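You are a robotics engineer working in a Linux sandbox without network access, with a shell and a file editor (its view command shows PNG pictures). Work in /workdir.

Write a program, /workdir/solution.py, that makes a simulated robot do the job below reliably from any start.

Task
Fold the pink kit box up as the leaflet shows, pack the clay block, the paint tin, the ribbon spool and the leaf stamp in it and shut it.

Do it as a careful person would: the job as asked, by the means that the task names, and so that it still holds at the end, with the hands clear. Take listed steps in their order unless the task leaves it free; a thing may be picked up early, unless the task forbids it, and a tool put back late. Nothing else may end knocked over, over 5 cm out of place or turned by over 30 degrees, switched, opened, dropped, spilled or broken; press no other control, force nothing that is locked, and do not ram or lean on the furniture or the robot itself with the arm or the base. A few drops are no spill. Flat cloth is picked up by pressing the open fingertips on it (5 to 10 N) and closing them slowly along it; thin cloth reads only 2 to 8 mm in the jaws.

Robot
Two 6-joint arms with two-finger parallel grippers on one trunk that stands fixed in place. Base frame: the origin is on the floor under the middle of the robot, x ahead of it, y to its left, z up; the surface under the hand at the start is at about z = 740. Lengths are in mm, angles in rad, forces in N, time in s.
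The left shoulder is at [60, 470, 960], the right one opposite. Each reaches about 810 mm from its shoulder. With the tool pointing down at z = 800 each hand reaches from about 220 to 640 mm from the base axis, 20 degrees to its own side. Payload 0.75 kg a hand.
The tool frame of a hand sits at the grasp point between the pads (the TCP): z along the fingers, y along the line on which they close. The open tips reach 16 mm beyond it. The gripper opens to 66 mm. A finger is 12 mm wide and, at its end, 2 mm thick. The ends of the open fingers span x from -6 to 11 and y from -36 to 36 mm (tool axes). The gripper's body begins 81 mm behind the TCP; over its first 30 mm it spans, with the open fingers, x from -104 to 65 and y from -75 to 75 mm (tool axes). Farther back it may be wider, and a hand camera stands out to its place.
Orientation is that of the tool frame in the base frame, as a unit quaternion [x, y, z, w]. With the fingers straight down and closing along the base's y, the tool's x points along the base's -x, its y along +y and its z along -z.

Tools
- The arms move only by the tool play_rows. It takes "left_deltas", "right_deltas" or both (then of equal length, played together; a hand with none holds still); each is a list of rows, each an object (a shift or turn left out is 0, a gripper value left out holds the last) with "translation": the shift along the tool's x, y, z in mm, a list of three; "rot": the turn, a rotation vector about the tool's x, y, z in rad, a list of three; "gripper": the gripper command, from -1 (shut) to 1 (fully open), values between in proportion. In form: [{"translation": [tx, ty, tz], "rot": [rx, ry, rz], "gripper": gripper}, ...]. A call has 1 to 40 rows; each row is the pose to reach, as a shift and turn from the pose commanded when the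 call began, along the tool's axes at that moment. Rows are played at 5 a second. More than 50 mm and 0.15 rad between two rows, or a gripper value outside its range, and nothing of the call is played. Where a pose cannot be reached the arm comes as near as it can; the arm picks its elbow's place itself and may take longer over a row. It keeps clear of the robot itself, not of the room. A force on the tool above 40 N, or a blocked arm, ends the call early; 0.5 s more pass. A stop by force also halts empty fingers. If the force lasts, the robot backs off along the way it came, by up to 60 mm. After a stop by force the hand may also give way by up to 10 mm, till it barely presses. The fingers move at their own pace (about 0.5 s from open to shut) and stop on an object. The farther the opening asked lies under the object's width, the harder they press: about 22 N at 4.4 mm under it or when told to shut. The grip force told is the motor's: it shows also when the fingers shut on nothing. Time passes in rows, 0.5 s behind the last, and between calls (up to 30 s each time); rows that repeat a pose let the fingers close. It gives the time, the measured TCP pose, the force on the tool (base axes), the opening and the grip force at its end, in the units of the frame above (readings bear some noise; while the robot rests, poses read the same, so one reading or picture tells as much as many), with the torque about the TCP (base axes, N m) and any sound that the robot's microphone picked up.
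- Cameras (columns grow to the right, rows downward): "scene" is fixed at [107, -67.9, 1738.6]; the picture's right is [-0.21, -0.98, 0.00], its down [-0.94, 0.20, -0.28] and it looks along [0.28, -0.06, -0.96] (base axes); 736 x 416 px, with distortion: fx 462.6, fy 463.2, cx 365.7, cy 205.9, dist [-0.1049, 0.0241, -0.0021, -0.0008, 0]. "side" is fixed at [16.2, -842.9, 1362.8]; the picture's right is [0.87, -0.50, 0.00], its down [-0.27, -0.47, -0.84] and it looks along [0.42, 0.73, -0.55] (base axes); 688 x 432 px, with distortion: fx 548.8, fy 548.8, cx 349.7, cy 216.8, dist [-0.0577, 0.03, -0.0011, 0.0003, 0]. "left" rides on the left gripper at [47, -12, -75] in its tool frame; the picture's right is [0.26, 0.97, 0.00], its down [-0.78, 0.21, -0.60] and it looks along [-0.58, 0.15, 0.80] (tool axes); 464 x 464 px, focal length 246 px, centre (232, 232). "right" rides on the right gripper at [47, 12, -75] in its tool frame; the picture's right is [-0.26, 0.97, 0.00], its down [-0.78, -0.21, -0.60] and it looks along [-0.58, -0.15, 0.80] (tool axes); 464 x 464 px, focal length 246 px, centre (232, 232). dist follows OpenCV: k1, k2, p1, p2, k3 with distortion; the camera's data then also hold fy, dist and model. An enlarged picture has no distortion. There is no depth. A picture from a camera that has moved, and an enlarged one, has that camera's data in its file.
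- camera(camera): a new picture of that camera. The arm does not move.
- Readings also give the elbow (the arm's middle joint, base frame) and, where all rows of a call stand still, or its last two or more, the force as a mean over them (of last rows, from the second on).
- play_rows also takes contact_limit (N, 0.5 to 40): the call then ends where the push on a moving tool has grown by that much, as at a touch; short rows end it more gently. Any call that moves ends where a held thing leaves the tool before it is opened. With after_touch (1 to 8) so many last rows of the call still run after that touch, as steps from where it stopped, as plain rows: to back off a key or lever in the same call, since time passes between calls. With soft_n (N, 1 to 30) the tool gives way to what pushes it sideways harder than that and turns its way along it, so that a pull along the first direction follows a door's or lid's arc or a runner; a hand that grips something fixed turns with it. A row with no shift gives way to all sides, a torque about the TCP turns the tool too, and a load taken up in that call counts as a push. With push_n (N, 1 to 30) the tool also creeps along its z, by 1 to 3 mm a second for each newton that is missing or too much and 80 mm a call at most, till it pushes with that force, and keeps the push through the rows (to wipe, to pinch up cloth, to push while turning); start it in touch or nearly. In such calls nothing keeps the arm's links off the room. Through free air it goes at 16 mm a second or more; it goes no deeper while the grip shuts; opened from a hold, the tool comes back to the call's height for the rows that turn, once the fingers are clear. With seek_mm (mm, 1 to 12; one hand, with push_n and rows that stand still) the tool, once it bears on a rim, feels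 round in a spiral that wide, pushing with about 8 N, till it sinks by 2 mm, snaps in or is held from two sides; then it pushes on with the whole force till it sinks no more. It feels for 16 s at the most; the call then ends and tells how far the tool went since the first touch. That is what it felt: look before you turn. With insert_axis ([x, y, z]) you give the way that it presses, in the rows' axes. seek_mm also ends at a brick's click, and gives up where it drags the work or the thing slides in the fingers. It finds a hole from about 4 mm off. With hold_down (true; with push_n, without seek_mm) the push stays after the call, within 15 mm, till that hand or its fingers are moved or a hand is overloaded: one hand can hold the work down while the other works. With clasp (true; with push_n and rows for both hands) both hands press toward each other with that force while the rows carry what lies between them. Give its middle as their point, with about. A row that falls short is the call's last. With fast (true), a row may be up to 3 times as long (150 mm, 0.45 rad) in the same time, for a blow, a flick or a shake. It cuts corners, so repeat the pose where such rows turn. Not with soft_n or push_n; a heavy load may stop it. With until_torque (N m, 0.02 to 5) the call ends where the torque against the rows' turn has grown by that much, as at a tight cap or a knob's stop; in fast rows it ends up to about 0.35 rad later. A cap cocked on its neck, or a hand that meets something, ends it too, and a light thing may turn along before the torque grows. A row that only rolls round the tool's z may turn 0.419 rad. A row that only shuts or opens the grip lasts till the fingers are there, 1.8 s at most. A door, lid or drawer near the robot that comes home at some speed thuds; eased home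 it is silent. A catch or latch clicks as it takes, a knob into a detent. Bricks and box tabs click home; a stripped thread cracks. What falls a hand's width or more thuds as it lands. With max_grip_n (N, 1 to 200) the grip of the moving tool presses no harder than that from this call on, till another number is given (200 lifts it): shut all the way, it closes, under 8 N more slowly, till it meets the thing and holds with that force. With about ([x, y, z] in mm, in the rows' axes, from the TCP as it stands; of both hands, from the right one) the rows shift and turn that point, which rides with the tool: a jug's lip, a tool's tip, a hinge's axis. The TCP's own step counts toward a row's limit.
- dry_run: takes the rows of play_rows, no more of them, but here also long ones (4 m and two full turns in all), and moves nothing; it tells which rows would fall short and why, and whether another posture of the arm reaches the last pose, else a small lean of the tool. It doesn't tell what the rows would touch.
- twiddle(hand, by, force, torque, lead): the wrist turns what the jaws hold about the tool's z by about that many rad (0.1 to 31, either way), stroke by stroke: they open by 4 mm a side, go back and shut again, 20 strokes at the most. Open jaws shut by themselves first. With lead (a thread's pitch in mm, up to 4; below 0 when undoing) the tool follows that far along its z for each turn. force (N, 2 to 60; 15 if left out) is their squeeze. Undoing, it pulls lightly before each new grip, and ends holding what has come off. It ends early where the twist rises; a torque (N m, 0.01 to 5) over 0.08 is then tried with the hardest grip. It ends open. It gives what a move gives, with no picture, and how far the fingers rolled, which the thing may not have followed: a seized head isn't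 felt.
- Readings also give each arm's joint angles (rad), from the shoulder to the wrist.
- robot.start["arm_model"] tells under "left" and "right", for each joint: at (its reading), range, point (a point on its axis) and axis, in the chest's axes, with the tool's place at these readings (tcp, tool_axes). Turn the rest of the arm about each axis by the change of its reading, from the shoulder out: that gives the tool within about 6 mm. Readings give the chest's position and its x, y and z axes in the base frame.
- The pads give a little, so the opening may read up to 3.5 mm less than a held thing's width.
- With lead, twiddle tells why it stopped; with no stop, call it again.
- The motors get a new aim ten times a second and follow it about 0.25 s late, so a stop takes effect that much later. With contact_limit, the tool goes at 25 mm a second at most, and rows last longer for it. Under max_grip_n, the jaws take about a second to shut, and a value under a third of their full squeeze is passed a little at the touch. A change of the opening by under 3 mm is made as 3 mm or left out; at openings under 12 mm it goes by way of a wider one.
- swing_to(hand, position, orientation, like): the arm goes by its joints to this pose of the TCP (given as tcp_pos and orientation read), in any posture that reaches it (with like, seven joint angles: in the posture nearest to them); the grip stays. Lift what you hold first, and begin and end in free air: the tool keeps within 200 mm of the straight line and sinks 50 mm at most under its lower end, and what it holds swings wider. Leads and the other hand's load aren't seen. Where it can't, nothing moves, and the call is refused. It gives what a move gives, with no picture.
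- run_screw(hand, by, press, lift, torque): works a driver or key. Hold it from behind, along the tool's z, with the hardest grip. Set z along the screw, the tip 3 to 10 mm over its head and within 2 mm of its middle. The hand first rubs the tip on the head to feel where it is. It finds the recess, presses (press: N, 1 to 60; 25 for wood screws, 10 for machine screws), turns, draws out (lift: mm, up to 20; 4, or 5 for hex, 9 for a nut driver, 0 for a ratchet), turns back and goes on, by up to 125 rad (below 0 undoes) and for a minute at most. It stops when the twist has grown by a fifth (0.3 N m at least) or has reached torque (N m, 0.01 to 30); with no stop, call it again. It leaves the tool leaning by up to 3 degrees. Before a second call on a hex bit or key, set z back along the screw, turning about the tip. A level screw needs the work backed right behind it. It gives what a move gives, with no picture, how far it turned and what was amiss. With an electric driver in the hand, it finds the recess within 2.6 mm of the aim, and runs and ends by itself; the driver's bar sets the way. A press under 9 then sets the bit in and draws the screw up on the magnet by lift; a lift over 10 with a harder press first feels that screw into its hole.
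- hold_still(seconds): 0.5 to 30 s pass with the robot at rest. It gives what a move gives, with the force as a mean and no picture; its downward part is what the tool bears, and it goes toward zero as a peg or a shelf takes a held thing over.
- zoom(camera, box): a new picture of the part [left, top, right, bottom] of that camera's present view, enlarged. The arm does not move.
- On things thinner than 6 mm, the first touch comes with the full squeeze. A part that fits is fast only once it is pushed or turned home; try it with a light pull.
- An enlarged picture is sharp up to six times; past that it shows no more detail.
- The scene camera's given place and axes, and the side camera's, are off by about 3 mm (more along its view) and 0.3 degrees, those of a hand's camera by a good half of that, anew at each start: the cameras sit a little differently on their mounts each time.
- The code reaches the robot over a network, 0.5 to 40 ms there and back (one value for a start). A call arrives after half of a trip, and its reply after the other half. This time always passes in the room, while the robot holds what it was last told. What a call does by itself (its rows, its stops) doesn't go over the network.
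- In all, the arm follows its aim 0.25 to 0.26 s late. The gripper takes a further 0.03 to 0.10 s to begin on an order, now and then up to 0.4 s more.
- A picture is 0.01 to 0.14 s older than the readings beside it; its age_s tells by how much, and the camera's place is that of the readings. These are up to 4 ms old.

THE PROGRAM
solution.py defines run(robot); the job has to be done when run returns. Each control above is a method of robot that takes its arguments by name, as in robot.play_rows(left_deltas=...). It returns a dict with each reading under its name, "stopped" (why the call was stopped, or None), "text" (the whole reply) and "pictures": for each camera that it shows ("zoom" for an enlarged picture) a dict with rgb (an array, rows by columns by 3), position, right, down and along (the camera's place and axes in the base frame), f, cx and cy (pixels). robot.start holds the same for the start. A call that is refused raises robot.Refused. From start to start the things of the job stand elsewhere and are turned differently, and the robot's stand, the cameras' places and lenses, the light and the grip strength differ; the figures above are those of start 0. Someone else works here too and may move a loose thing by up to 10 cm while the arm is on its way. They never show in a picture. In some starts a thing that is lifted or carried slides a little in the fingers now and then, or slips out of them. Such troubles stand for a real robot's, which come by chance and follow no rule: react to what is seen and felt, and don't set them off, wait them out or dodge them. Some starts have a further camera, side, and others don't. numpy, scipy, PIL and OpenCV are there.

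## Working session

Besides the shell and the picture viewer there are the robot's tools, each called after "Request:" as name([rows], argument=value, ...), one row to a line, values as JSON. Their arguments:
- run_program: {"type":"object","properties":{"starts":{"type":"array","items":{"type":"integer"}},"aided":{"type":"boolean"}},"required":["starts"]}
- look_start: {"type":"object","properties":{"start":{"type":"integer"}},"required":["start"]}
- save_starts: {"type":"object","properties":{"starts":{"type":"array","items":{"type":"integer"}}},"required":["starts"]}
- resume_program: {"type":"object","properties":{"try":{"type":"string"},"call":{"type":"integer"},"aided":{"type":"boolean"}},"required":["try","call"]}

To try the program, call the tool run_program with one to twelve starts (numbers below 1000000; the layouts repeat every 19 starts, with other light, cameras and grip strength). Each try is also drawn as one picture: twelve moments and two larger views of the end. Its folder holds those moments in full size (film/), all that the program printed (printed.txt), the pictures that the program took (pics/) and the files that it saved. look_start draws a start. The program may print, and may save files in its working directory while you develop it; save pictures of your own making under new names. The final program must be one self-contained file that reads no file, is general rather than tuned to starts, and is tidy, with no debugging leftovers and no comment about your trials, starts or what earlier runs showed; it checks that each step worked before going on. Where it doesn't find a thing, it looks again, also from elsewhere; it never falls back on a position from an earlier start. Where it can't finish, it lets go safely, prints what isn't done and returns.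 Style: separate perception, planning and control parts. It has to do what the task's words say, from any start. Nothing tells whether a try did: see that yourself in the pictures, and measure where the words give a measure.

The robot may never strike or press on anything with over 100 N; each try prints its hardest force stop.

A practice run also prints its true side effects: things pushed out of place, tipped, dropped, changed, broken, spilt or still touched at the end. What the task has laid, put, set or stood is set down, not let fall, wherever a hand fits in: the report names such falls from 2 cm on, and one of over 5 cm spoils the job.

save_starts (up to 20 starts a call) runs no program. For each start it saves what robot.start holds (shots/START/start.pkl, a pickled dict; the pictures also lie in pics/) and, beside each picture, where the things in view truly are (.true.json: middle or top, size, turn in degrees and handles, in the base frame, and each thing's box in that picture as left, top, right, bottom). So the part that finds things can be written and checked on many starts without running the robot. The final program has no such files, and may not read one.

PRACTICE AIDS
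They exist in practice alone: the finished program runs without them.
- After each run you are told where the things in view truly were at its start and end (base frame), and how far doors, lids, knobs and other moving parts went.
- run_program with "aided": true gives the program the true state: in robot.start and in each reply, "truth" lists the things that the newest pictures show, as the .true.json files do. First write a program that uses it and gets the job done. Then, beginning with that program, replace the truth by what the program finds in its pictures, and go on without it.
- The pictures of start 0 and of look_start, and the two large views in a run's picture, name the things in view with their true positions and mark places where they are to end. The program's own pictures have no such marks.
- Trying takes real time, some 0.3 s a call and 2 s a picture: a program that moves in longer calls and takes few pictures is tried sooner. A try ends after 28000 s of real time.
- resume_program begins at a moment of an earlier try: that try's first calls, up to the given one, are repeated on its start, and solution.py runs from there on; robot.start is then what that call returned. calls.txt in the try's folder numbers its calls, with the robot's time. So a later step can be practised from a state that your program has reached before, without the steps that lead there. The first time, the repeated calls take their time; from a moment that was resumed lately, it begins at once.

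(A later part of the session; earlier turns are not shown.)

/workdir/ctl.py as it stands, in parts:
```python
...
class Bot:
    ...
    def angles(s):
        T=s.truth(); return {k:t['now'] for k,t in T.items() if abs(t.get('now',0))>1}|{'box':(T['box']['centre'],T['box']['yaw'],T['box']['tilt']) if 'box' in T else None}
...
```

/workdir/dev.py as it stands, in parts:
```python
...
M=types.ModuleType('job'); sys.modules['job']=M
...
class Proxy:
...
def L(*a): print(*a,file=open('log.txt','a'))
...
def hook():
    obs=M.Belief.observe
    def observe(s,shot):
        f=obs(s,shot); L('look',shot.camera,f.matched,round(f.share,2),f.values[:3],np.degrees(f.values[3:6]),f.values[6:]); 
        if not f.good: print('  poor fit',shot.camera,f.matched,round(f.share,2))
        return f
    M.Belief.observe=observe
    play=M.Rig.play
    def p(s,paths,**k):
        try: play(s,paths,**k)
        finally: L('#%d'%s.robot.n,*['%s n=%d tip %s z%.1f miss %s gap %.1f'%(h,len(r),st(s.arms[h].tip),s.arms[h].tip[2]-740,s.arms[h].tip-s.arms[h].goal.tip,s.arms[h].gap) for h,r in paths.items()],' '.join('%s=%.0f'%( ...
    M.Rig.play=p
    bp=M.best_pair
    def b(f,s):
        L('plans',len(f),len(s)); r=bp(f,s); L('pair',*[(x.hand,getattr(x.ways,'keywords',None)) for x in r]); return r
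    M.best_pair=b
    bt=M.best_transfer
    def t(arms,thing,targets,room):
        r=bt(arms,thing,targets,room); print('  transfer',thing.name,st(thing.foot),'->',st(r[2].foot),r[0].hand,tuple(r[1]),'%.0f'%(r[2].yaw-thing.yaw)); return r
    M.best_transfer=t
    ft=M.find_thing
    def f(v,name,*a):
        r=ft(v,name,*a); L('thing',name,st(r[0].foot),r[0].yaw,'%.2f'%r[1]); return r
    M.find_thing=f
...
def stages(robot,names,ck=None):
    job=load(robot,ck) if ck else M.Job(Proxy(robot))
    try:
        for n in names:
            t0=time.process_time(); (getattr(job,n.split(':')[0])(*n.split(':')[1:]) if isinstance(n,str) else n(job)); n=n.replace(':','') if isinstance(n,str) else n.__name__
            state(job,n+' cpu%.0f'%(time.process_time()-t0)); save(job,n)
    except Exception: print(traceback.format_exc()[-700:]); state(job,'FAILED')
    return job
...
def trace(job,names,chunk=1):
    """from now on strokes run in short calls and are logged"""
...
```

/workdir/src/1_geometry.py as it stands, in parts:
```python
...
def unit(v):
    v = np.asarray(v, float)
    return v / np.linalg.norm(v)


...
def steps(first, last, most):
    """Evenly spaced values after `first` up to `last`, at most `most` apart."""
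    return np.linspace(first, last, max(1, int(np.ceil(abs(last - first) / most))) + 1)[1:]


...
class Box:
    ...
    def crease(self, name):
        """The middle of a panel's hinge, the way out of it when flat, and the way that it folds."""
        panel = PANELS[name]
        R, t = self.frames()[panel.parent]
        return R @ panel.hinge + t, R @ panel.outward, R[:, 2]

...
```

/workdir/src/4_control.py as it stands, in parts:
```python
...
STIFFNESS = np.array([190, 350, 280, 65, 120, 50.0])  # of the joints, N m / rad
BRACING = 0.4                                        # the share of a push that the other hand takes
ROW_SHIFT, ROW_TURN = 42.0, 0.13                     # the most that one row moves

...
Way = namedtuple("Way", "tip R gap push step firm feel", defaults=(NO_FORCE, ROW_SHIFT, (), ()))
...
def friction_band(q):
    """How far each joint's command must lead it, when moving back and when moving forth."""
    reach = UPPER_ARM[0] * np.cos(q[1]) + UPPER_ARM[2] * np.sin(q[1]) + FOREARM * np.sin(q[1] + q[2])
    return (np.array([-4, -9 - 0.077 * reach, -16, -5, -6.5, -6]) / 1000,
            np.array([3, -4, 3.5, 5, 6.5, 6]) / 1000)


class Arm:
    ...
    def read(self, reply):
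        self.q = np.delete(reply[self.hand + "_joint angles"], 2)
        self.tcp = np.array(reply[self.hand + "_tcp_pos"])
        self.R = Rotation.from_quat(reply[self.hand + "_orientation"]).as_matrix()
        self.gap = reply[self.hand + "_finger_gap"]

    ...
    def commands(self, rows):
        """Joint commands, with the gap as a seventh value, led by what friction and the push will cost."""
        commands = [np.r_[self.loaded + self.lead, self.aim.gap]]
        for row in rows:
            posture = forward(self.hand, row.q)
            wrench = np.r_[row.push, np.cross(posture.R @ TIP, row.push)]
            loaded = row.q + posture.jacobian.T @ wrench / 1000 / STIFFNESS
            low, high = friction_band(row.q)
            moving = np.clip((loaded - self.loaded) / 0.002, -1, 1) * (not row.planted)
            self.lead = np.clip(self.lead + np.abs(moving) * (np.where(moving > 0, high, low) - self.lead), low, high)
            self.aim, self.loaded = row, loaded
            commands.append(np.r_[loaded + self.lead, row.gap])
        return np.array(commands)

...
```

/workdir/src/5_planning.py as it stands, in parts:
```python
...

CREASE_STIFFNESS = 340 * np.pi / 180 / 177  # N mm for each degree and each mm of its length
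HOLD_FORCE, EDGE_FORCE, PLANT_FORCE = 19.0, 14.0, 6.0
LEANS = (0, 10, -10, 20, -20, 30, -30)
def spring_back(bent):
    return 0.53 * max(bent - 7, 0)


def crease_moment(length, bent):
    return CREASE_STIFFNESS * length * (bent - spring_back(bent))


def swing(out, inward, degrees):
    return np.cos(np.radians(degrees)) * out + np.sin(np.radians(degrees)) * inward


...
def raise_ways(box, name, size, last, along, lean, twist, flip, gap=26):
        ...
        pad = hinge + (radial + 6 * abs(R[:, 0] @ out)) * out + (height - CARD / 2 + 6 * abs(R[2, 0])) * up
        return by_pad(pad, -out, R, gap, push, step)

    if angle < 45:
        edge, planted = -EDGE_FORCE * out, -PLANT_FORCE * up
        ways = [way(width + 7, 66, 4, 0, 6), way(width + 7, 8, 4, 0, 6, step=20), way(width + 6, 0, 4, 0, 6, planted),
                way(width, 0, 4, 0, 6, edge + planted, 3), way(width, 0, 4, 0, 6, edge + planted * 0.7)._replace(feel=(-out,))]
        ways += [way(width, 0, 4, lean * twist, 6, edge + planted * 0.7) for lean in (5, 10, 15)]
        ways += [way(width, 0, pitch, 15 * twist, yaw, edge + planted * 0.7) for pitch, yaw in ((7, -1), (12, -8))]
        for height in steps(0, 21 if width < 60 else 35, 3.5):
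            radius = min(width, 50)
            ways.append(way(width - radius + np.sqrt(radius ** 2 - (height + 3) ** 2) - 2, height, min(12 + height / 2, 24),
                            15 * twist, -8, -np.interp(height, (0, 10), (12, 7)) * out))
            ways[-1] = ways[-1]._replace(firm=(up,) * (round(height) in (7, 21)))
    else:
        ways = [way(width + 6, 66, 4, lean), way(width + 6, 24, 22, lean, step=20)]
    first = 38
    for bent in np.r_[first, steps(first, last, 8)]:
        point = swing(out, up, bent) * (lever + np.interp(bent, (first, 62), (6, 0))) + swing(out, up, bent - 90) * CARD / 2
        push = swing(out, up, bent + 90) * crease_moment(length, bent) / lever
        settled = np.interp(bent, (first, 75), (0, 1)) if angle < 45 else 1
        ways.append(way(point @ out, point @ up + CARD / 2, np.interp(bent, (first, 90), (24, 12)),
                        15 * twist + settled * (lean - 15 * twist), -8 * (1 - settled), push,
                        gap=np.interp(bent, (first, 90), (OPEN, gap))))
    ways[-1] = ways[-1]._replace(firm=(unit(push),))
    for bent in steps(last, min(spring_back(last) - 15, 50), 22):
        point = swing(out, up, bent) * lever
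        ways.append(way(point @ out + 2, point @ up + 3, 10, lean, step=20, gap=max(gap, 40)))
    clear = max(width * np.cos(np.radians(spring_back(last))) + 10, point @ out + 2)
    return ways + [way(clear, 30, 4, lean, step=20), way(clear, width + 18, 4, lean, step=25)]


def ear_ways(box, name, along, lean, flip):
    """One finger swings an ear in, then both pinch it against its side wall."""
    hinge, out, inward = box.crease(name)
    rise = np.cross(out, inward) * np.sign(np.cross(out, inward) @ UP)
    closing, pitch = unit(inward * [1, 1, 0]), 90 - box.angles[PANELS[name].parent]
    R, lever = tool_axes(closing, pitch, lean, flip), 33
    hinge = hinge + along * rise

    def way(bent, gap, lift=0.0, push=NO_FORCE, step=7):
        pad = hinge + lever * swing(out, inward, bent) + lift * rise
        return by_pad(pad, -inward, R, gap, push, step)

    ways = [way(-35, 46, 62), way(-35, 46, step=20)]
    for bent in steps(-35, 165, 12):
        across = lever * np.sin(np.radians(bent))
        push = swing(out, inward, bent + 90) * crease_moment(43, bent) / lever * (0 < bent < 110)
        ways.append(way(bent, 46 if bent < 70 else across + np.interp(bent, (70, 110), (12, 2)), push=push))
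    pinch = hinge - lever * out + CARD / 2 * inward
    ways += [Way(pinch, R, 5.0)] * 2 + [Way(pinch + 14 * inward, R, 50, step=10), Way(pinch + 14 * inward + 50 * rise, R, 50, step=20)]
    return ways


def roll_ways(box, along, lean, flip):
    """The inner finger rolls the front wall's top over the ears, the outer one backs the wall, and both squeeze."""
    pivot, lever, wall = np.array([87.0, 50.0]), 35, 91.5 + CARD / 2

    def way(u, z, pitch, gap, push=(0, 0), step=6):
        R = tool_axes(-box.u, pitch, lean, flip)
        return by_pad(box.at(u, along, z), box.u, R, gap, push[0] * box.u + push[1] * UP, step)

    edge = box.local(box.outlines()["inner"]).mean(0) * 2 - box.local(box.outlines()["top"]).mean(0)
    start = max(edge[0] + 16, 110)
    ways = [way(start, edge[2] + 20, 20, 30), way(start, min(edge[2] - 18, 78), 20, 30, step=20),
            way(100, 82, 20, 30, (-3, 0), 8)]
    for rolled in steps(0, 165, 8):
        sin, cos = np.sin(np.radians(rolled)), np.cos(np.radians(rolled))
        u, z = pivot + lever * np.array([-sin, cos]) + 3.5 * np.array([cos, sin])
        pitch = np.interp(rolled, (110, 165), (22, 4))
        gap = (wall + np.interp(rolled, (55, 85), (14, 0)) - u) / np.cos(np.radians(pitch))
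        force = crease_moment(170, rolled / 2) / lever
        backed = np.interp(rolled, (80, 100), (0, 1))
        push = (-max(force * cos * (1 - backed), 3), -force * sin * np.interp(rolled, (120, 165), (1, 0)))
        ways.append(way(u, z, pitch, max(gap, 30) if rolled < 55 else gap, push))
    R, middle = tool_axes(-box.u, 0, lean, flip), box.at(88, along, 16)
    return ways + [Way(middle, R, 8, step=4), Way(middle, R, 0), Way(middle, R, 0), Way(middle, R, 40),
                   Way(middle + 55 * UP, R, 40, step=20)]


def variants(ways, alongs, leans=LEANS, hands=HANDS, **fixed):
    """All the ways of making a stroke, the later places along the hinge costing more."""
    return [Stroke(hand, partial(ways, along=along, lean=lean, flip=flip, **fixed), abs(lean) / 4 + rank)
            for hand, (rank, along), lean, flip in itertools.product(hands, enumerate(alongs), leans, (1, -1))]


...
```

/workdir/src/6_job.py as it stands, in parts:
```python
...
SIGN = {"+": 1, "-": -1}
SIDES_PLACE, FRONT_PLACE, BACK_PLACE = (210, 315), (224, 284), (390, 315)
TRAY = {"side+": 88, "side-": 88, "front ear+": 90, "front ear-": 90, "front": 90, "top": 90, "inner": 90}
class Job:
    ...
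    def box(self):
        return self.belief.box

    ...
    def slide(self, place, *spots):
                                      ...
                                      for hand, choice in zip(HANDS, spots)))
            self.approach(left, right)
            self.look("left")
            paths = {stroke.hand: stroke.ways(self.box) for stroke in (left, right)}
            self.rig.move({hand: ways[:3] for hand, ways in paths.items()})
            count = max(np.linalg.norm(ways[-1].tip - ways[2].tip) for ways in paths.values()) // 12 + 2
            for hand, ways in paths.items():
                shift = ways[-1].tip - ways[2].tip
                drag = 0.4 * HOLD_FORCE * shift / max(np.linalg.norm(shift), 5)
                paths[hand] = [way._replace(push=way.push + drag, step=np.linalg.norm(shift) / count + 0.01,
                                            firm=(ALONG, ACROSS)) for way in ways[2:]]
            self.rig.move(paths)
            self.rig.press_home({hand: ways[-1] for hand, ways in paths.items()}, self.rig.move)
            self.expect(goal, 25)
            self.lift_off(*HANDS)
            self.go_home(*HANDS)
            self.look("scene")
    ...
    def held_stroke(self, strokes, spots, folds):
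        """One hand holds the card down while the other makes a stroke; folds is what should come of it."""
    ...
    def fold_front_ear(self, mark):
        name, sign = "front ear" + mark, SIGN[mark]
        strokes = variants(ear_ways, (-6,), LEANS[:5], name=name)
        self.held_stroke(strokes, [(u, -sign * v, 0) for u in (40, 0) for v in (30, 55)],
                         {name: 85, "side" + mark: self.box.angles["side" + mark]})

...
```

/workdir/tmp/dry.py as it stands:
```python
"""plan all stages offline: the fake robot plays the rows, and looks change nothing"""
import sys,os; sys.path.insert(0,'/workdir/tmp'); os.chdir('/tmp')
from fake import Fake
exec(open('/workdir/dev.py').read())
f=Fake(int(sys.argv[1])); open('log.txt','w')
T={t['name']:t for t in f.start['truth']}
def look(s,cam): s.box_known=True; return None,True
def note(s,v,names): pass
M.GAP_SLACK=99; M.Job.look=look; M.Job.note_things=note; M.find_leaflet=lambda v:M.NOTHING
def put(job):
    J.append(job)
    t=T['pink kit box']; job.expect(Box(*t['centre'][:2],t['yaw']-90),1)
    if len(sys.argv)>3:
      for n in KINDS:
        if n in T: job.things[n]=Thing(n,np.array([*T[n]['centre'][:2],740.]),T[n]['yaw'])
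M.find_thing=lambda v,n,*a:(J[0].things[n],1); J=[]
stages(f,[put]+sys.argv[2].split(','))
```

```bash
cd /workdir && grep -E '^(T|pair)' runs/030_start5/log.txt | sed 's/  */ /g' | cut -c1-170
```

```text
pair ('right', {'along': 0, 'lean': -15, 'flip': 1, 'name': 'side-', 'twist': -1, 'size': (48, 177, 38), 'last': 130}) ('left', {'spot': [0, 38], 'closing': 225, 'pitch':
pair ('left', {'along': -40, 'lean': -15, 'flip': -1, 'name': 'side+', 'twist': -1, 'size': (48, 177, 38), 'last': 130}) ('right', {'spot': [40, -25], 'closing': 0, 'pitc
T cmd [ 43.4 109.4 49. ] push [0. 0. 0.] miss [ 0.6 -0.1 0.6] gap 66/66 0.1 H [-0. 0. -0.] box [0. 0. 0.] 0 F 4 23
T cmd [ 43.4 109.4 10.3] push [0. 0. 0.] miss [ 0.4 -0.4 0.2] gap 66/66 0.1 H [ 0. 0. -0.1] box [0. 0. 0.] 0 F 4 23
T cmd [ 43.4 108.4 2.3] push [ 0. 0. -6.] miss [ 0.6 2.4 -1.5] gap 66/66 0.1 H [ 0. -0.1 -0. ] box [0. 0. 0.] 0 F 14 22
T cmd [ 43.4 104.4 2.3] push [ 0. -9.3 -6. ] miss [ 2. -4.1 -0.4] gap 66/66 -0.0 H [ 0.1 -0.1 -0.1] box [0. 0. 0.] 0 F 16 25
T cmd [ 43.4 102.4 2.3] push [ 0. -14. -4.2] miss [ 1.4 -2.4 0.1] gap 66/66 0.7 H [ 0.2 -0.3 -0.1] box [0. 0. 0.] 0 F 20 24
T cmd [43.4 99.9 3.3] push [ 0. -14. -4.2] miss [ 1. -0.7 -1.1] gap 66/66 1.9 H [ 0.2 -0.7 -0.1] box [-0.7 -0.7 0. ] 0 F 3 23
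T cmd [41.4 99.8 4.7] push [ 0. -14. -4.2] miss [ 1.4 -1.2 -0.9] gap 66/66 3.1 H [ 0.2 -0.7 -0.1] box [-0.7 -0.7 0. ] 0 F 1 24
T cmd [ 37.5 100.5 7. ] push [ 0. -14. -4.2] miss [ 1.7 -1.4 -1. ] gap 66/66 3.2 H [ 0.4 -0.7 -0.2] box [-0.7 -0.7 0. ] 0 F 3 24
T cmd [ 35.5 100.2 10.6] push [ 0. -12.1 -2.1] miss [ 1.4 -0.3 -2.7] gap 66/66 3.3 H [ 0.4 -0.7 -0.2] box [-0. -1.4 0. ] 0 F 4 23
T cmd [35.6 98.8 17.3] push [ 0. -8.5 0. ] miss [ 1.4 1.6 -8.3] gap 66/66 3.4 H [ 0.4 -0.7 -0.2] box [-0. -1.4 0. ] 0 F 6 26
T cmd [35.6 98.8 22.9] push [ 0. -8.5 0. ] miss [ 1.4 1.4 -6.6] gap 66/66 10.6 H [ 0.5 -0.6 -0.2] box [-0. -1.4 0. ] 0 F 9 25
T cmd [35.7 97.4 26.2] push [ 0. -7. 0.] miss [ 1.3 3.5 -9.8] gap 66/66 8.8 H [ 0.4 -0.7 -0.2] box [-0. -1.4 0. ] 0 F 8 23
T cmd [35.8 94.9 35.1] push [ 0. -7. 0.] miss [ 1.3 5.6 -13.1] gap 66/66 13.6 H [ 0.5 -0.7 -0.2] box [-0. -1.4 0. ] 0 F 8 22
T cmd [35.8 94.9 40.7] push [ 0. -7. 0.] miss [ 1. 1.9 -3.7] gap 66/66 3.2 H [ 0.4 -0.7 -0.1] box [-0. -1.4 0. ] 0 F 3 22
T cmd [35.8 91.2 42.2] push [-0. -2.1 2.7] miss [-0.8 -3.3 3. ] gap 66/66 3.2 H [ 0.5 -0.8 -0.2] box [-0. -1.4 0. ] 0 F 11 22
T cmd [37.9 84.9 43.7] push [ 0. -3.6 2.7] miss [ 0.7 -4.6 6. ] gap 54/54 3.2 H [ 0.5 -0.7 -0.2] box [-0. -1.4 0. ] 0 F 10 23
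T cmd [39.5 79.6 43.9] push [ 0. -5.2 2. ] miss [ 0.1 -6. 6.3] gap 42/42 3.2 H [ 0.5 -0.7 -0.2] box [-0. -1.4 0. ] 0 F 10 25
T cmd [40. 75. 44.1] push [-0. -6.7 0.7] miss [ 3.3 -6.4 5.5] gap 31/31 3.2 H [ 0.5 -0.6 -0.1] box [-0. -1.4 0. ] 0 F 10 22
T cmd [40. 67. 43.3] push [ 0. -7.8 -1.3] miss [ 3.6 -7.3 3.7] gap 26/26 3.2 H [ 0.5 -0.6 -0.1] box [-0. -1.4 0. ] 0 F 10 23
T cmd [40. 57.1 40.7] push [-0. -8.2 -3.8] miss [ 4.7 -5.4 0.7] gap 26/26 3.2 H [ 0.5 -0.6 -0. ] box [-0. -1.4 0. ] 0 F 11 22
T cmd [40. 48.4 35.6] push [ 0. -7.8 -6.5] miss [ 5.1 -1.8 -3.3] gap 26/26 3.2 H [ 0.5 -0.6 -0. ] box [-0. -1.4 0. ] 0 F 12 22
T cmd [40. 50.4 37.3] push [ 0. -7.8 -6.5] miss [ 4.9 -2.6 -5.9] gap 26/26 3.2 H [ 0.5 -0.6 -0.1] box [-0. -1.4 0. ] 0 F 14 22
T cmd [40. 52.2 38.8] push [ 0. -7.8 -6.5] miss [ 5. -3.1 -5.7] gap 26/26 3.2 H [ 0.5 -0.6 -0.1] box [-0. -1.4 0. ] 0 F 12 22
T cmd [40. 53.2 42.1] push [-0. -2.6 -2.2] miss [ 1.9 -1.1 -2. ] gap 35/35 3.2 H [ 0.5 -0.6 -0.1] box [-0. -1.4 0. ] 0 F 5 21
T cmd [40. 66.7 46. ] push [0. 0. 0.] miss [-1. 0.7 -1.1] gap 40/40 3.2 H [ 0.5 -0.6 -0.2] box [-0. -1.4 0. ] 0 F 11 21
T cmd [40. 91.1 37.1] push [0. 0. 0.] miss [-1.6 -0.6 -0.6] gap 40/40 3.2 H [ 0.5 -0.6 -0.1] box [-0. -1.4 0. ] 0 F 11 22
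T cmd [40. 81.5 33.8] push [0. 0. 0.] miss [0.8 0.7 0.2] gap 66/66 3.2 H [ 0.5 -0.5 -0.1] box [-0. -1.4 0. ] 0 F 11 21
T cmd [40. 81.5 69.8] push [0. 0. 0.] miss [ 1.3 0.9 -0.7] gap 66/66 3.2 H [ 0.5 -0.5 -0.1] box [-0. -1.4 0. ] 0 F 5 21
pair ('right', {'along': -6, 'lean': -20, 'flip': -1, 'name': 'front ear-'}) ('left', {'spot': [40, 55], 'closing': 225, 'pitch': 15, 'lean': 0, 'flip': 1})
T cmd [ 115.5 -146.2 49.3] push [0. 0. 0.] miss [-0.8 -1.5 -0.9] gap 46/46 -1.2 73.2 H [-0.1 -0.1 0. ] box [ 0.7 -0.7 0. ] 0 F 3 27
T cmd [ 115.5 -136.6 19.8] push [0. 0. 0.] miss [-0.9 -1.2 0.1] gap 46/46 -1.2 73.2 H [-0. -0.1 0. ] box [ 0.7 -0.7 0. ] 0 F 5 27
T cmd [ 118.8 -126.1 6.9] push [0. 0. 0.] miss [-2.2 -7.9 4.4] gap 46/46 -1.2 73.2 H [ 0. -0.2 -0.1] box [-0. -1.4 0. ] 0 F 18 26
T cmd [ 121.5 -113.6 11. ] push [-0. 0. 0.] miss [ 0.8 -6.6 3. ] gap 46/46 2.9 88.0 H [-0.1 -0.2 0. ] box [-0. -1.4 0. ] 0 F 14 26
T cmd [ 118.7 -101.1 15.1] push [-0.3 0.6 0.2] miss [ 0.3 -6.1 -1.1] gap 46/45 6.2 103.7 H [-0.1 -0.2 0. ] box [-0. -1.4 0. ] 0 F 16 25
T cmd [110.9 -90.7 18.5] push [-0.8 0.7 0.2] miss [ 1.6 -14.9 0.9] gap 46/45 6.2 104.9 H [-0.3 -0.2 0. ] box [-0. -1.4 0. ] 0 F 19 25
T cmd [102.4 -84.7 20.4] push [-1.4 0.6 0.2] miss [ 2.3 -19.5 3.7] gap 44/45 6.1 106.3 H [-0.4 -0.1 0.1] box [-0.7 -0.7 1. ] 0 F 20 26
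T cmd [ 92.7 -80.5 21.8] push [-1.8 0.2 0.1] miss [ 2.8 -19.1 5.6] gap 42/41 5.6 111.8 H [-0.3 -0.3 0.3] box [-0.7 -0.7 1. ] 0 F 18 25
T cmd [ 79.3 -78.2 22.5] push [-2.2 -0.6 -0.2] miss [ 5.5 -18.1 5.6] gap 35/34 5.4 112.6 H [-3.8 0.4 0.6] box [-5.6 1.5 1. ] -2 F 21 24
T cmd [ 67.4 -80.8 21.7] push [0. 0. 0.] miss [ 5.3 -14.5 7.6] gap 27/26 5.2 108.1 H [-9.2 2. 0. ] box [-13.4 5.1 1. ] -4 F 20 24
T cmd [ 59. -85.8 20.1] push [0. 0. 0.] miss [ 2.4 -7.4 4.7] gap 17/16 0.7 106.7 H [-9. 2. -0.1] box [-13.4 5.1 0. ] -4 F 12 22
T cmd [ 55.5 -90.6 18.5] push [0. 0. 0.] miss [ 1.3 -2.6 2.9] gap 5/4 0.7 94.6 H [-9. 1.8 -0.1] box [-13.4 5.1 0. ] -4 F 9 24
T cmd [ 55.5 -86.1 20. ] push [0. 0. 0.] miss [ 0.5 -9.9 1. ] gap 20/20 0.7 103.6 H [-9. 1.8 -0.1] box [-13.4 5.1 0. ] -4 F 10 24
T cmd [ 55.5 -77.3 22.8] push [0. 0. 0.] miss [ 0.3 -12.4 0.6] gap 50/50 -0.5 134.5 H [-9. 1.9 -0.1] box [-13.4 5.1 0. ] -4 F 11 24
T cmd [ 55.5 -87.6 54.5] push [0. 0. 0.] miss [ 0.1 -1.5 -0.4] gap 50/50 -0.6 76.3 H [-9. 1.9 -0.1] box [-13.4 5.1 0. ] -4 F 4 23
T cmd [ 55.5 -92.7 70.4] push [0. 0. 0.] miss [-0.4 -0.5 -1.3] gap 50/50 -0.6 74.7 H [-9. 1.8 -0.1] box [-13.4 5.1 0. ] -4 F 4 23
```

```bash
cd /workdir
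python3 - <<'E'
p='/workdir/dev.py'; s=open(p).read()
s=s.replace("        M.Rig.play=p\n        try: stroke","                if ctx.get('joints') or getattr(M,'JOINTS',0): L('J q',np.round(1000*A.q).astype(int),'err',np.round(1000*(A.q-A.aim.q)).astype(int),'load',np.round(1000*(A.loaded-A.aim.q)).astype(int),'lead',np.round(1000*A.lead).astype(int),'F',np.array(r.last[hand+'_wrist_force'])@b.R)\n        M.Rig.play=p\n        try: stroke")
open(p,'w').write(s)
E
cat > solution.py <<'E'
exec(open('/workdir/dev.py').read())
def t(job): trace(job,['side+'],1); M.JOINTS=1
def run(robot):
    stages(robot,[t,'raise_side:+'],'/workdir/runs/030_start5/ck_raise_side-.pkl')
E
```

```text
(no output)
```

Request:
resume_program(try="030_start5", call=73, aided=true)

```text
start 5: the program ran to its end; ended at 208 s after 65 calls; force stops 0; side effects: none; picture: runs/031_start5/film.png
truly, at the start (base frame, mm): pink kit box middle [331.0, -135.0, 741.0], turned 140.0 degrees; clay block middle [491.0, 110.0, 749.0], turned -37.0 degrees; pink kit box inside top [330.0, -136.0, 743.0], turned 140.0 degrees; paint tin middle [553.0, 53.0, 749.0], turned -134.0 degrees; ribbon spool middle [524.0, -193.0, 749.0], turned -118.0 degrees; leaf stamp middle [597.0, -105.0, 749.0], turned -106.0 degrees; pink kit box right front ear middle [323.0, 27.0, 741.0], turned to -0.0 degrees (shut 90.0, open 0.0); pink kit box inner wall middle [441.0, -5.0, 741.0], turned to 0.0 degrees (shut 90.0, open 0.0); pink kit box wall top middle [423.0, -26.0, 741.0], turned to -0.0 degrees (shut 90.0, open 0.0); pink kit box front wall middle [406.0, -46.0, 741.0], turned to -0.0 degrees (shut 90.0, open 0.0); pink kit box right side middle [246.0, -63.0, 741.0],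 turned to 0.0 degrees (shut 90.0, open 0.0); leaflet middle [489.0, -474.0, 873.0], turned -128.0 degrees; pink kit box left back ear middle [340.0, -294.0, 741.0], turned to 0.0 degrees (shut 90.0, open 0.0); pink kit box left side middle [415.0, -206.0, 741.0], turned to 0.0 degrees (shut 90.0, open 0.0); pink kit box left front ear middle [491.0, -117.0, 741.0], turned to -0.0 degrees (shut 90.0, open 0.0); pink kit box back wall middle [256.0, -223.0, 741.0], turned to -0.0 degrees (shut 90.0, open 0.0)
truly, at the end (base frame, mm): pink kit box middle [371.0, -87.0, 741.0], turned 136.0 degrees; clay block middle [521.0, 253.0, 749.0], turned -95.0 degrees; pink kit box inside top [369.0, -88.0, 743.0], turned 136.0 degrees; paint tin middle [592.0, 183.0, 749.0], turned -103.0 degrees; ribbon spool middle [524.0, -193.0, 749.0], turned -118.0 degrees; leaf stamp middle [597.0, -105.0, 749.0], turned -106.0 degrees; pink kit box left side middle [438.0, -151.0, 765.0], turned to 73.2 degrees (shut 90.0, open 0.0); pink kit box right side middle [291.0, -10.0, 744.0], turned to 6.1 degrees (shut 90.0, open 0.0); pink kit box right front ear middle [372.0, 75.0, 744.0], turned to 0.0 degrees (shut 90.0, open 0.0); pink kit box left front ear middle [520.0, -67.0, 764.0], turned to -1.2 degrees (shut 90.0, open 0.0); pink kit box front wall middle [451.0, -3.0, 742.0], turned to 0.0 degrees (shut 90.0, open 0.0); pink kit box wall top middle [470.0, 17.0, 742.0], turned to 0.6 degrees (shut 90.0, open 0.0); pink kit box inner wall middle [488.0, 36.0, 742.0], turned to -0.0 degrees (shut 90.0, open 0.0); pink kit box left back ear middle [358.0, -235.0, 764.0], turned to -1.2 degrees (shut 90.0, open 0.0); pink kit box back wall middle [290.0, -170.0, 741.0], turned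 to 0.0 degrees (shut 90.0, open 0.0); pink kit box right back ear middle [211.0, -93.0, 744.0], turned to 0.1 degrees (shut 90.0, open 0.0)
truly, parts that move: pink kit box right front ear turns from 90 (shut) to 0 (open) degrees: -0 at the start, -0 to -0 on the way, 0 at the end; pink kit box inner wall turns from 90 (shut) to 0 (open) degrees: 0 at the start, 0 to 0 on the way, -0 at the end; pink kit box wall top turns from 90 (shut) to 0 (open) degrees: -0 at the start, -0 to 0.6 on the way, 0.6 at the end; pink kit box front wall turns from 90 (shut) to 0 (open) degrees: -0 at the start, -0 to -0 on the way, 0 at the end; pink kit box right side turns from 90 (shut) to 0 (open) degrees: 0 at the start, 0 to 23.9 on the way, 6.1 at the end; pink kit box left back ear turns from 90 (shut) to 0 (open) degrees: 0 at the start, -3.1 to 0.2 on the way, -1.2 at the end; pink kit box left side turns from 90 (shut) to 0 (open) degrees: 0 at the start, 0 to 135.9 on the way, 73.2 at the end; pink kit box left front ear turns from 90 (shut) to 0 (open) degrees: -0 at the start, -3.2 to 0.1 on the way, -1.2 at the end
t cpu0 #73 t=145 box [203.3 318.7] 45.4 err [-0.9  3.4 -0.6] side-=72/73
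raise_side+ cpu5 #138 t=208 box [203.6 320.3] 45.9 err [-0.5  4.5 -0.1] side+=6/6 side-=72/73
```

```bash
cd /workdir && grep -E '^(T|J)' runs/031_start5/log.txt | sed 's/  */ /g; s/gap [0-9/]*//; s/H \[.*//' | paste - - | sed -n 5,32p | cut -c1-230
```

```text
T cmd [ 43.4 108.9 6.3] push [ 0. 0. -3.] miss [-0.5 2.8 -3.7]  0.1 	J q [1033 792 1381 -10 930 1894] err [ 2 4 5 -1 -3 6] load [0 4 3 0 0 0] lead [ 2 -4 4 -5 -6 6] F [-0.9 -2.6 2.8]
T cmd [ 43.4 108.4 2.3] push [ 0. 0. -6.] miss [-0.2 3.1 -1.4]  0.1 	J q [1033 796 1382 -10 925 1894] err [ 2 -1 9 0 -2 6] load [0 9 6 0 1 0] lead [ 1 -4 2 -5 -6 6] F [ 1.4 2.6 10.7]
T cmd [ 43.4 106.4 2.3] push [ 0. -4.7 -6. ] miss [ 0.1 -0.1 -1. ]  0.1 	J q [1030 803 1367 -9 923 1881] err [ 0 0 5 0 -9 -6] load [-3 6 -1 -3 -8 0] lead [ -4 -4 -16 -5 -6 0] F [ 1.5 15.3 8.2]
T cmd [ 43.4 104.4 2.3] push [ 0. -9.3 -6. ] miss [ 2.5 -4. -0.6]  -0.0 	J q [1025 812 1347 -14 923 1878] err [ -4 4 -3 -5 -15 -7] load [ -6 3 -7 -6 -16 1] lead [ -4 -4 -16 -5 -6 -3] F [ 1.6 12.9 3.6]
T cmd [ 43.4 102.4 2.3] push [ -0. -14. -6.] miss [ 1.9 -2.6 -0.9]  -0.0 	J q [1025 817 1337 -12 932 1862] err [ -3 3 -1 -3 -12 -22] load [-10 0 -13 -9 -24 1] lead [ -4 -4 -16 -5 -6 -5] F [ 2.7 24.4 6.8]
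T cmd [ 43.4 102.4 2.3] push [ -0. -14. -4.2] miss [ 1.6 -2.7 -0.9]  0.1 	J q [1025 817 1337 -10 934 1861] err [ -3 3 -1 -1 -10 -23] load [-10 -2 -15 -9 -24 1] lead [ -4 -48 -16 -5 -6 -5] F [ 0.4 16. -3. ]
T cmd [43.4 99.7 2.8] push [ -0. -14. -4.2] miss [ 1.4 -0.7 -0.9]  1.1 	J q [ 990 806 1361 98 899 1765] err [ -2 2 1 -2 -5 -15] load [-10 -2 -15 -6 -24 1] lead [ -4 -48 3 5 -6 -6] F [-1.3 4.5 0. ]
T cmd [43.4 99.6 3.3] push [ -0. -14. -4.2] miss [ 1.3 -0.8 -1.4]  2.2 	J q [ 956 798 1388 213 869 1655] err [ 0 5 -5 -6 1 -11] load [-10 -2 -15 -3 -25 1] lead [ -4 -48 4 5 -6 -6] F [-0.7 3.7 1. ]
T cmd [43.4 99.6 3.8] push [ -0. -14. -4.2] miss [ 1.4 -0.6 -0.9]  3.3 	J q [ 920 787 1422 342 836 1532] err [ -1 0 3 -3 -10 -11] load [-10 -2 -15 0 -25 1] lead [ -4 -47 4 5 -6 -6] F [-0.5 2.7 0.9]
T cmd [41.4 99.5 4.7] push [ -0. -14. -4.2] miss [ 1.7 -0.8 -1.1]  3.5 	J q [ 920 785 1428 354 827 1468] err [-3 3 -1 0 -5 -4] load [-10 -2 -15 0 -25 1] lead [ 3 -47 4 5 -6 -6] F [0.1 2.6 1.2]
T cmd [39.4 99.4 5.6] push [ -0. -14. -4.2] miss [ 1.9 -1.1 -0.9]  3.5 	J q [ 922 778 1440 367 812 1398] err [-3 1 3 3 -6 -3] load [-10 -2 -15 0 -24 1] lead [ 3 -47 4 5 -6 -6] F [1. 3.7 1.4]
T cmd [ 37.5 100.2 7. ] push [ -0. -14. -4.2] miss [ 1.9 -1.1 -1. ]  3.6 	J q [ 923 763 1470 389 771 1312] err [-3 3 -1 0 -6 2] load [-10 -2 -15 0 -24 1] lead [ 3 -46 4 5 -6 -6] F [1.2 1.9 1.2]
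T cmd [ 35.5 101. 8.4] push [ -0. -14. -4.2] miss [ 1.7 -1.3 -0.7]  3.7 	J q [ 923 749 1503 422 733 1210] err [-4 4 -1 2 -5 -4] load [-10 -2 -15 1 -24 1] lead [ 3 -46 4 5 -6 -6] F [1.4 3. 0.7]
T cmd [35.5 99.9 10.6] push [ -0. -12.1 -2.1] miss [ 1.7 -0.2 -2.7]  3.6 	J q [ 923 744 1511 424 721 1210] err [-4 7 -4 -4 0 7] load [ -9 -4 -15 2 -21 1] lead [ 3 -46 4 5 -6 -6] F [ 2.3 3.4 -0.6]
T cmd [35.5 98.8 12.8] push [ 0. -10.3 0. ] miss [ 1.5 0.9 -4.4]  3.7 	J q [ 925 737 1524 429 703 1196] err [-1 9 -2 -7 -2 4] load [ -8 -6 -14 3 -18 1] lead [ 3 -46 4 5 -6 -6] F [ 1.1 3.3 -3.4]
T cmd [35.6 98.5 17.3] push [-0. -8.5 0. ] miss [ 1.2 1.4 -8.1]  3.8 	J q [ 925 726 1548 454 672 1161] err [-1 19 -9 -2 4 -5] load [ -6 -5 -12 3 -15 0] lead [ 3 -45 4 5 -6 -6] F [ 1. -2.3 -5.5]
T cmd [35.6 98.5 22.9] push [-0. -8.5 0. ] miss [ 1.4 0.9 -7.9]  10.8 	J q [ 925 712 1553 450 675 1175] err [-1 17 -4 0 -4 1] load [ -6 -5 -12 3 -15 0] lead [ 3 -45 4 -5 6 6] F [-0.3 -3.8 -8.7]
T cmd [35.6 98.5 22.9] push [-0. -8.5 0. ] miss [ 1.6 1. -6.9]  11.9 	J q [ 925 710 1553 450 675 1175] err [-1 15 -4 0 -4 1] load [ -6 -5 -12 3 -15 0] lead [ 3 -45 4 -5 6 6] F [-2. -6.6 -8.6]
T cmd [35.6 97.9 21.8] push [-0. -7. 0.] miss [ 1.5 2.1 -7.1]  9.0 	J q [ 927 700 1585 469 627 1147] err [ 1 13 -1 -10 -5 9] load [ -5 -4 -10 2 -12 0] lead [ 3 -45 4 5 -6 -6] F [ 0.5 -3.8 -6.3]
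T cmd [35.7 97.1 26.2] push [-0. -7. 0.] miss [ 1.2 2.8 -9.3]  10.8 	J q [ 927 686 1613 499 593 1107] err [ 1 18 1 -5 -5 0] load [ -5 -4 -10 3 -12 0] lead [ 3 -44 4 5 -6 -6] F [ 0.1 -2.8 -7.3]
T cmd [35.7 96. 30.6] push [-0. -7. 0.] miss [ 0.9 3.9 -11.5]  12.5 	J q [ 925 675 1632 531 569 1066] err [-1 24 -5 0 5 -7] load [ -5 -4 -10 3 -12 0] lead [ 2 -44 4 5 -6 -6] F [ 0. -2.6 -7.6]
T cmd [35.8 94.6 35.1] push [-0. -7. 0.] miss [ 1.2 4.9 -13. ]  15.1 	J q [ 927 661 1656 555 536 1042] err [ 2 25 -3 -8 4 5] load [ -5 -4 -10 3 -12 0] lead [ 1 -44 4 5 -6 -6] F [-0.1 -1.2 -7.9]
T cmd [35.8 94.6 40.7] push [-0. -7. 0.] miss [ 0.7 3.7 -10.7]  23.7 	J q [ 925 644 1658 550 543 1047] err [ 0 20 0 -1 0 -3] load [ -5 -4 -10 3 -12 0] lead [ 1 -44 -2 -5 6 6] F [-0.6 -0.2 -8.3]
T cmd [35.8 94.6 40.7] push [-0. -7. 0.] miss [ 0.6 3.6 -10. ]  23.9 	J q [ 925 642 1658 550 543 1047] err [ 0 18 0 -1 0 -3] load [ -5 -4 -10 3 -12 0] lead [ 1 -44 -2 -5 6 6] F [-0.6 0.3 -9.9]
T cmd [35.8 94.6 44.2] push [-0. -7. 0.] miss [ 1. -2.6 0.7]  6.1 	J q [ 923 620 1649 541 550 1063] err [-2 4 -9 -3 0 5] load [ -5 -3 -10 3 -12 0] lead [ 1 -44 -5 -5 6 6] F [ 0.3 2. -4.5]
T cmd [35.8 94.6 44.2] push [-0. -7. 0.] miss [ 1.1 -3.4 1.7]  6.1 	J q [ 923 618 1648 541 550 1063] err [ -2 2 -10 -3 0 5] load [ -5 -3 -10 3 -12 0] lead [ 1 -44 -5 -5 6 6] F [-0.4 2.1 -4.5]
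T cmd [35.8 94.6 38.6] push [-0. -7. 0.] miss [ 1. -8.8 8.2]  6.1 	J q [ 922 621 1649 571 520 1035] err [ -3 -7 -10 16 -19 -10] load [ -5 -4 -10 3 -12 0] lead [ 1 -4 -2 5 -6 -6] F [-1.1 -2.7 2.8]
T cmd [35.8 94.6 38.6] push [-0. -7. 0.] miss [ 1. -8.6 7.7]  6.1 	J q [ 922 621 1651 572 520 1033] err [ -3 -7 -8 17 -19 -12] load [ -5 -4 -10 3 -12 0] lead [ 1 -4 -2 5 -6 -6] F [-0.6 -3. 3.4]
```

```bash
cd /workdir
python3 - <<'E'
p='src/4_control.py'; s=open(p).read()
s=s.replace('''            low, high = friction_band(row.q)
            moving''','''            low, high = friction_band(row.q)
            low[1] -= np.interp(abs(loaded[1] - self.loaded[1]), (0.02, 0.04), (SLOW_SHOULDER, 0))
            moving''')
s=s.replace("ROW_SHIFT, ROW_TURN =","SLOW_SHOULDER = 0.012                                # what a shoulder lags more in a slow lift, rad\nROW_SHIFT, ROW_TURN =")
s=s.replace("BRACING = 0.4   ","BRACING = 0.5   ")
open(p,'w').write(s)
p='src/5_planning.py'; s=open(p).read()
s=s.replace("CREASE_STIFFNESS = 340 * np.pi / 180 / 177  # N mm for each degree and each mm of its length\n","")
s=s.replace("HOLD_FORCE, EDGE_FORCE, PLANT_FORCE = 19.0, 14.0, 6.0","HOLD_FORCE, EDGE_FORCE, PLANT_FORCE = 21.0, 14.0, 6.0")
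s=s.replace("    return CREASE_STIFFNESS * length * (bent - spring_back(bent))",'''    """What a crease takes on its first bending, in N mm. It gives way at about 20 degrees."""
    return length * np.interp(bent, (0, 20, 30, 60, 90, 130, 175), (0, 2.4, 2.25, 1.5, 1.25, 1.9, 2.7))''')
a=s.index("        ways += [way(width, 0, pitch, 15 * twist, yaw"); b=s.index("    ways[-1] = ways[-1]._replace(firm=(unit(push),))")
s=s[:a]+'''        ways += [way(width - pitch / 10, 0, pitch, 15 * twist, yaw, edge * 0.9 + planted * 0.7)
                 for pitch, yaw in ((7, -1), (12, -8), (18, -8), (24, -8), (30, -8))]
        radius = min(width, 88)
        for bent in steps(4, 32 if width < 60 else 44, 4):
            radial, height = width - radius + radius * np.cos(np.radians(bent)), radius * np.sin(np.radians(bent))
            lift = max(crease_moment(length, bent * radius / width) - 11 * height, 0) / radial
            ways.append(way(radial - 3.5, height - 4, 30, 15 * twist, -8, lift * up - 11 * out))
    else:
        ways = [way(width + 6, 66, 4, lean), way(width + 6, 24, 22, lean, step=20)]
    first = 40
    for bent in np.r_[first, steps(first, last, 8)]:
        point = swing(out, up, bent) * (lever + np.interp(bent, (first, 62), (4, 0))) + swing(out, up, bent - 90) * CARD / 2
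        push = swing(out, up, max(bent, 62) + 90) * crease_moment(length, bent) / lever
        settled = np.interp(bent, (first, 75), (0, 1)) if angle < 45 else 1
        ways.append(way(point @ out, point @ up + CARD / 2, np.interp(bent, (first, 90), (30, 12)),
                        15 * twist + settled * (lean - 15 * twist), -8 * (1 - settled), push,
                        gap=np.interp(bent, (first, 90), (OPEN, gap))))
'''+s[b:]
a=s.index("def ear_ways"); b=s.index("def roll_ways")
s=s[:a]+'''def ear_ways(box, name, last, along, lean, flip):
    """The fingers take an ear from above, `along` from its hinge, and turn it in to the angle `last`."""
    hinge, out, inward = box.crease(name)
    rise = np.cross(out, inward) * np.sign(np.cross(out, inward) @ UP)

    def way(bent, gap, lift=0.0, step=8):
        y = flip * swing(out, inward, bent + 90)
        z = swing(-rise, swing(out, inward, bent), lean)
        return Way(hinge + along * swing(out, inward, bent) + (lift - 9) * rise, np.column_stack([np.cross(y, z), y, z]),
                   gap, step=step)

    first, rest = box.angles[name], spring_back(last)
    return ([way(first, 28, 55), way(first, 28, step=15), way(first, 0), way(first, 0)]
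            + [way(bent, 0) for bent in np.r_[steps(first, last, 7), last, steps(last, rest, 14)]]
            + [way(rest, 26), way(rest, 26), way(rest, 26, 55, 20)])


'''+s[b:]
open(p,'w').write(s)
p='src/6_job.py'; s=open(p).read()
s=s.replace('''        strokes = variants(ear_ways, (-6,), LEANS[:5], name=name)
        self.held_stroke(strokes, [(u, -sign * v, 0) for u in (40, 0) for v in (30, 55)],
                         {name: 85, "side" + mark: self.box.angles["side" + mark]})''','''        strokes = variants(ear_ways, (40,), LEANS[:5], name=name, last=138)
        self.held_stroke(strokes, [(u, -sign * v, 0) for u in (0, -30, -60) for v in (20, 50)],
                         {name: spring_back(138), "side" + mark: self.box.angles["side" + mark]})''')
s=s.replace("= (210, 315), (224, 284)","= (192, 333), (224, 284)")
s=s.replace("drag = 0.4 * HOLD_FORCE","drag = 0.4 * HOLD_FORCE")
open(p,'w').write(s)
E
python3 tmp/dry.py 5 slide_blank,raise_side:-,raise_side:+,fold_front_ear:-,fold_front_ear:+,slide_front,raise_front,roll_front 2>&1 | tail -2; grep -E 'plans|pair' /tmp/log.txt
```

```text
raise_front cpu4 #61 t=165 box [224. 284.] 45.0 err [28.2 92.6 -5. ] front=44/-0 top=5/-0 inner=5/0 side+=65/0 side-=65/0 frontE+=69/-0 frontE-=69/-0
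roll_front cpu1 #67 t=188 box [224. 284.] 45.0 err [28.2 92.6 -5. ] front=90/-0 top=90/-0 inner=90/0 side+=88/0 side-=88/0 frontE+=90/-0 frontE-=90/-0
plans 119 192
pair ('left', None) ('right', None)
plans 5 270
pair ('right', {'along': 0, 'lean': 0, 'flip': 1, 'name': 'side-', 'twist': -1, 'size': (48, 177, 38), 'last': 130}) ('left', {'spot': [40, 38], 'closing': 225, 'pitch': 40, 'lean': 0, 'flip': -1})
plans 12 844
pair ('left', {'along': -40, 'lean': -15, 'flip': -1, 'name': 'side+', 'twist': -1, 'size': (48, 177, 38), 'last': 130}) ('right', {'spot': [40, -25], 'closing': 0, 'pitch': 25, 'lean': 20, 'flip': 1})
plans 1 108
pair ('right', {'along': 40, 'lean': 10, 'flip': -1, 'name': 'front ear-', 'last': 138}) ('left', {'spot': [0, 50], 'closing': 270, 'pitch': 15, 'lean': 0, 'flip': -1})
plans 5 524
pair ('left', {'along': 40, 'lean': 0, 'flip': -1, 'name': 'front ear+', 'last': 138}) ('right', {'spot': [-60, -50], 'closing': 0, 'pitch': 0, 'lean': 0, 'flip': 1})
plans 56 139
pair ('left', None) ('right', None)
plans 2 915
pair ('left', {'along': 0, 'lean': 0, 'flip': -1, 'name': 'front', 'twist': 1, 'size': (101.5, 173, 38), 'last': 92, 'gap': 66.0}) ('right', {'spot': [-35, 0], 'closing': 315, 'pitch': 30, 'lean': 0, 'flip': -1})
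plans 3 135
pair ('left', {'along': 0, 'lean': 20, 'flip': -1}) ('right', {'spot': [-60, 0], 'closing': 135, 'pitch': 0, 'lean': -20, 'flip': -1})
```

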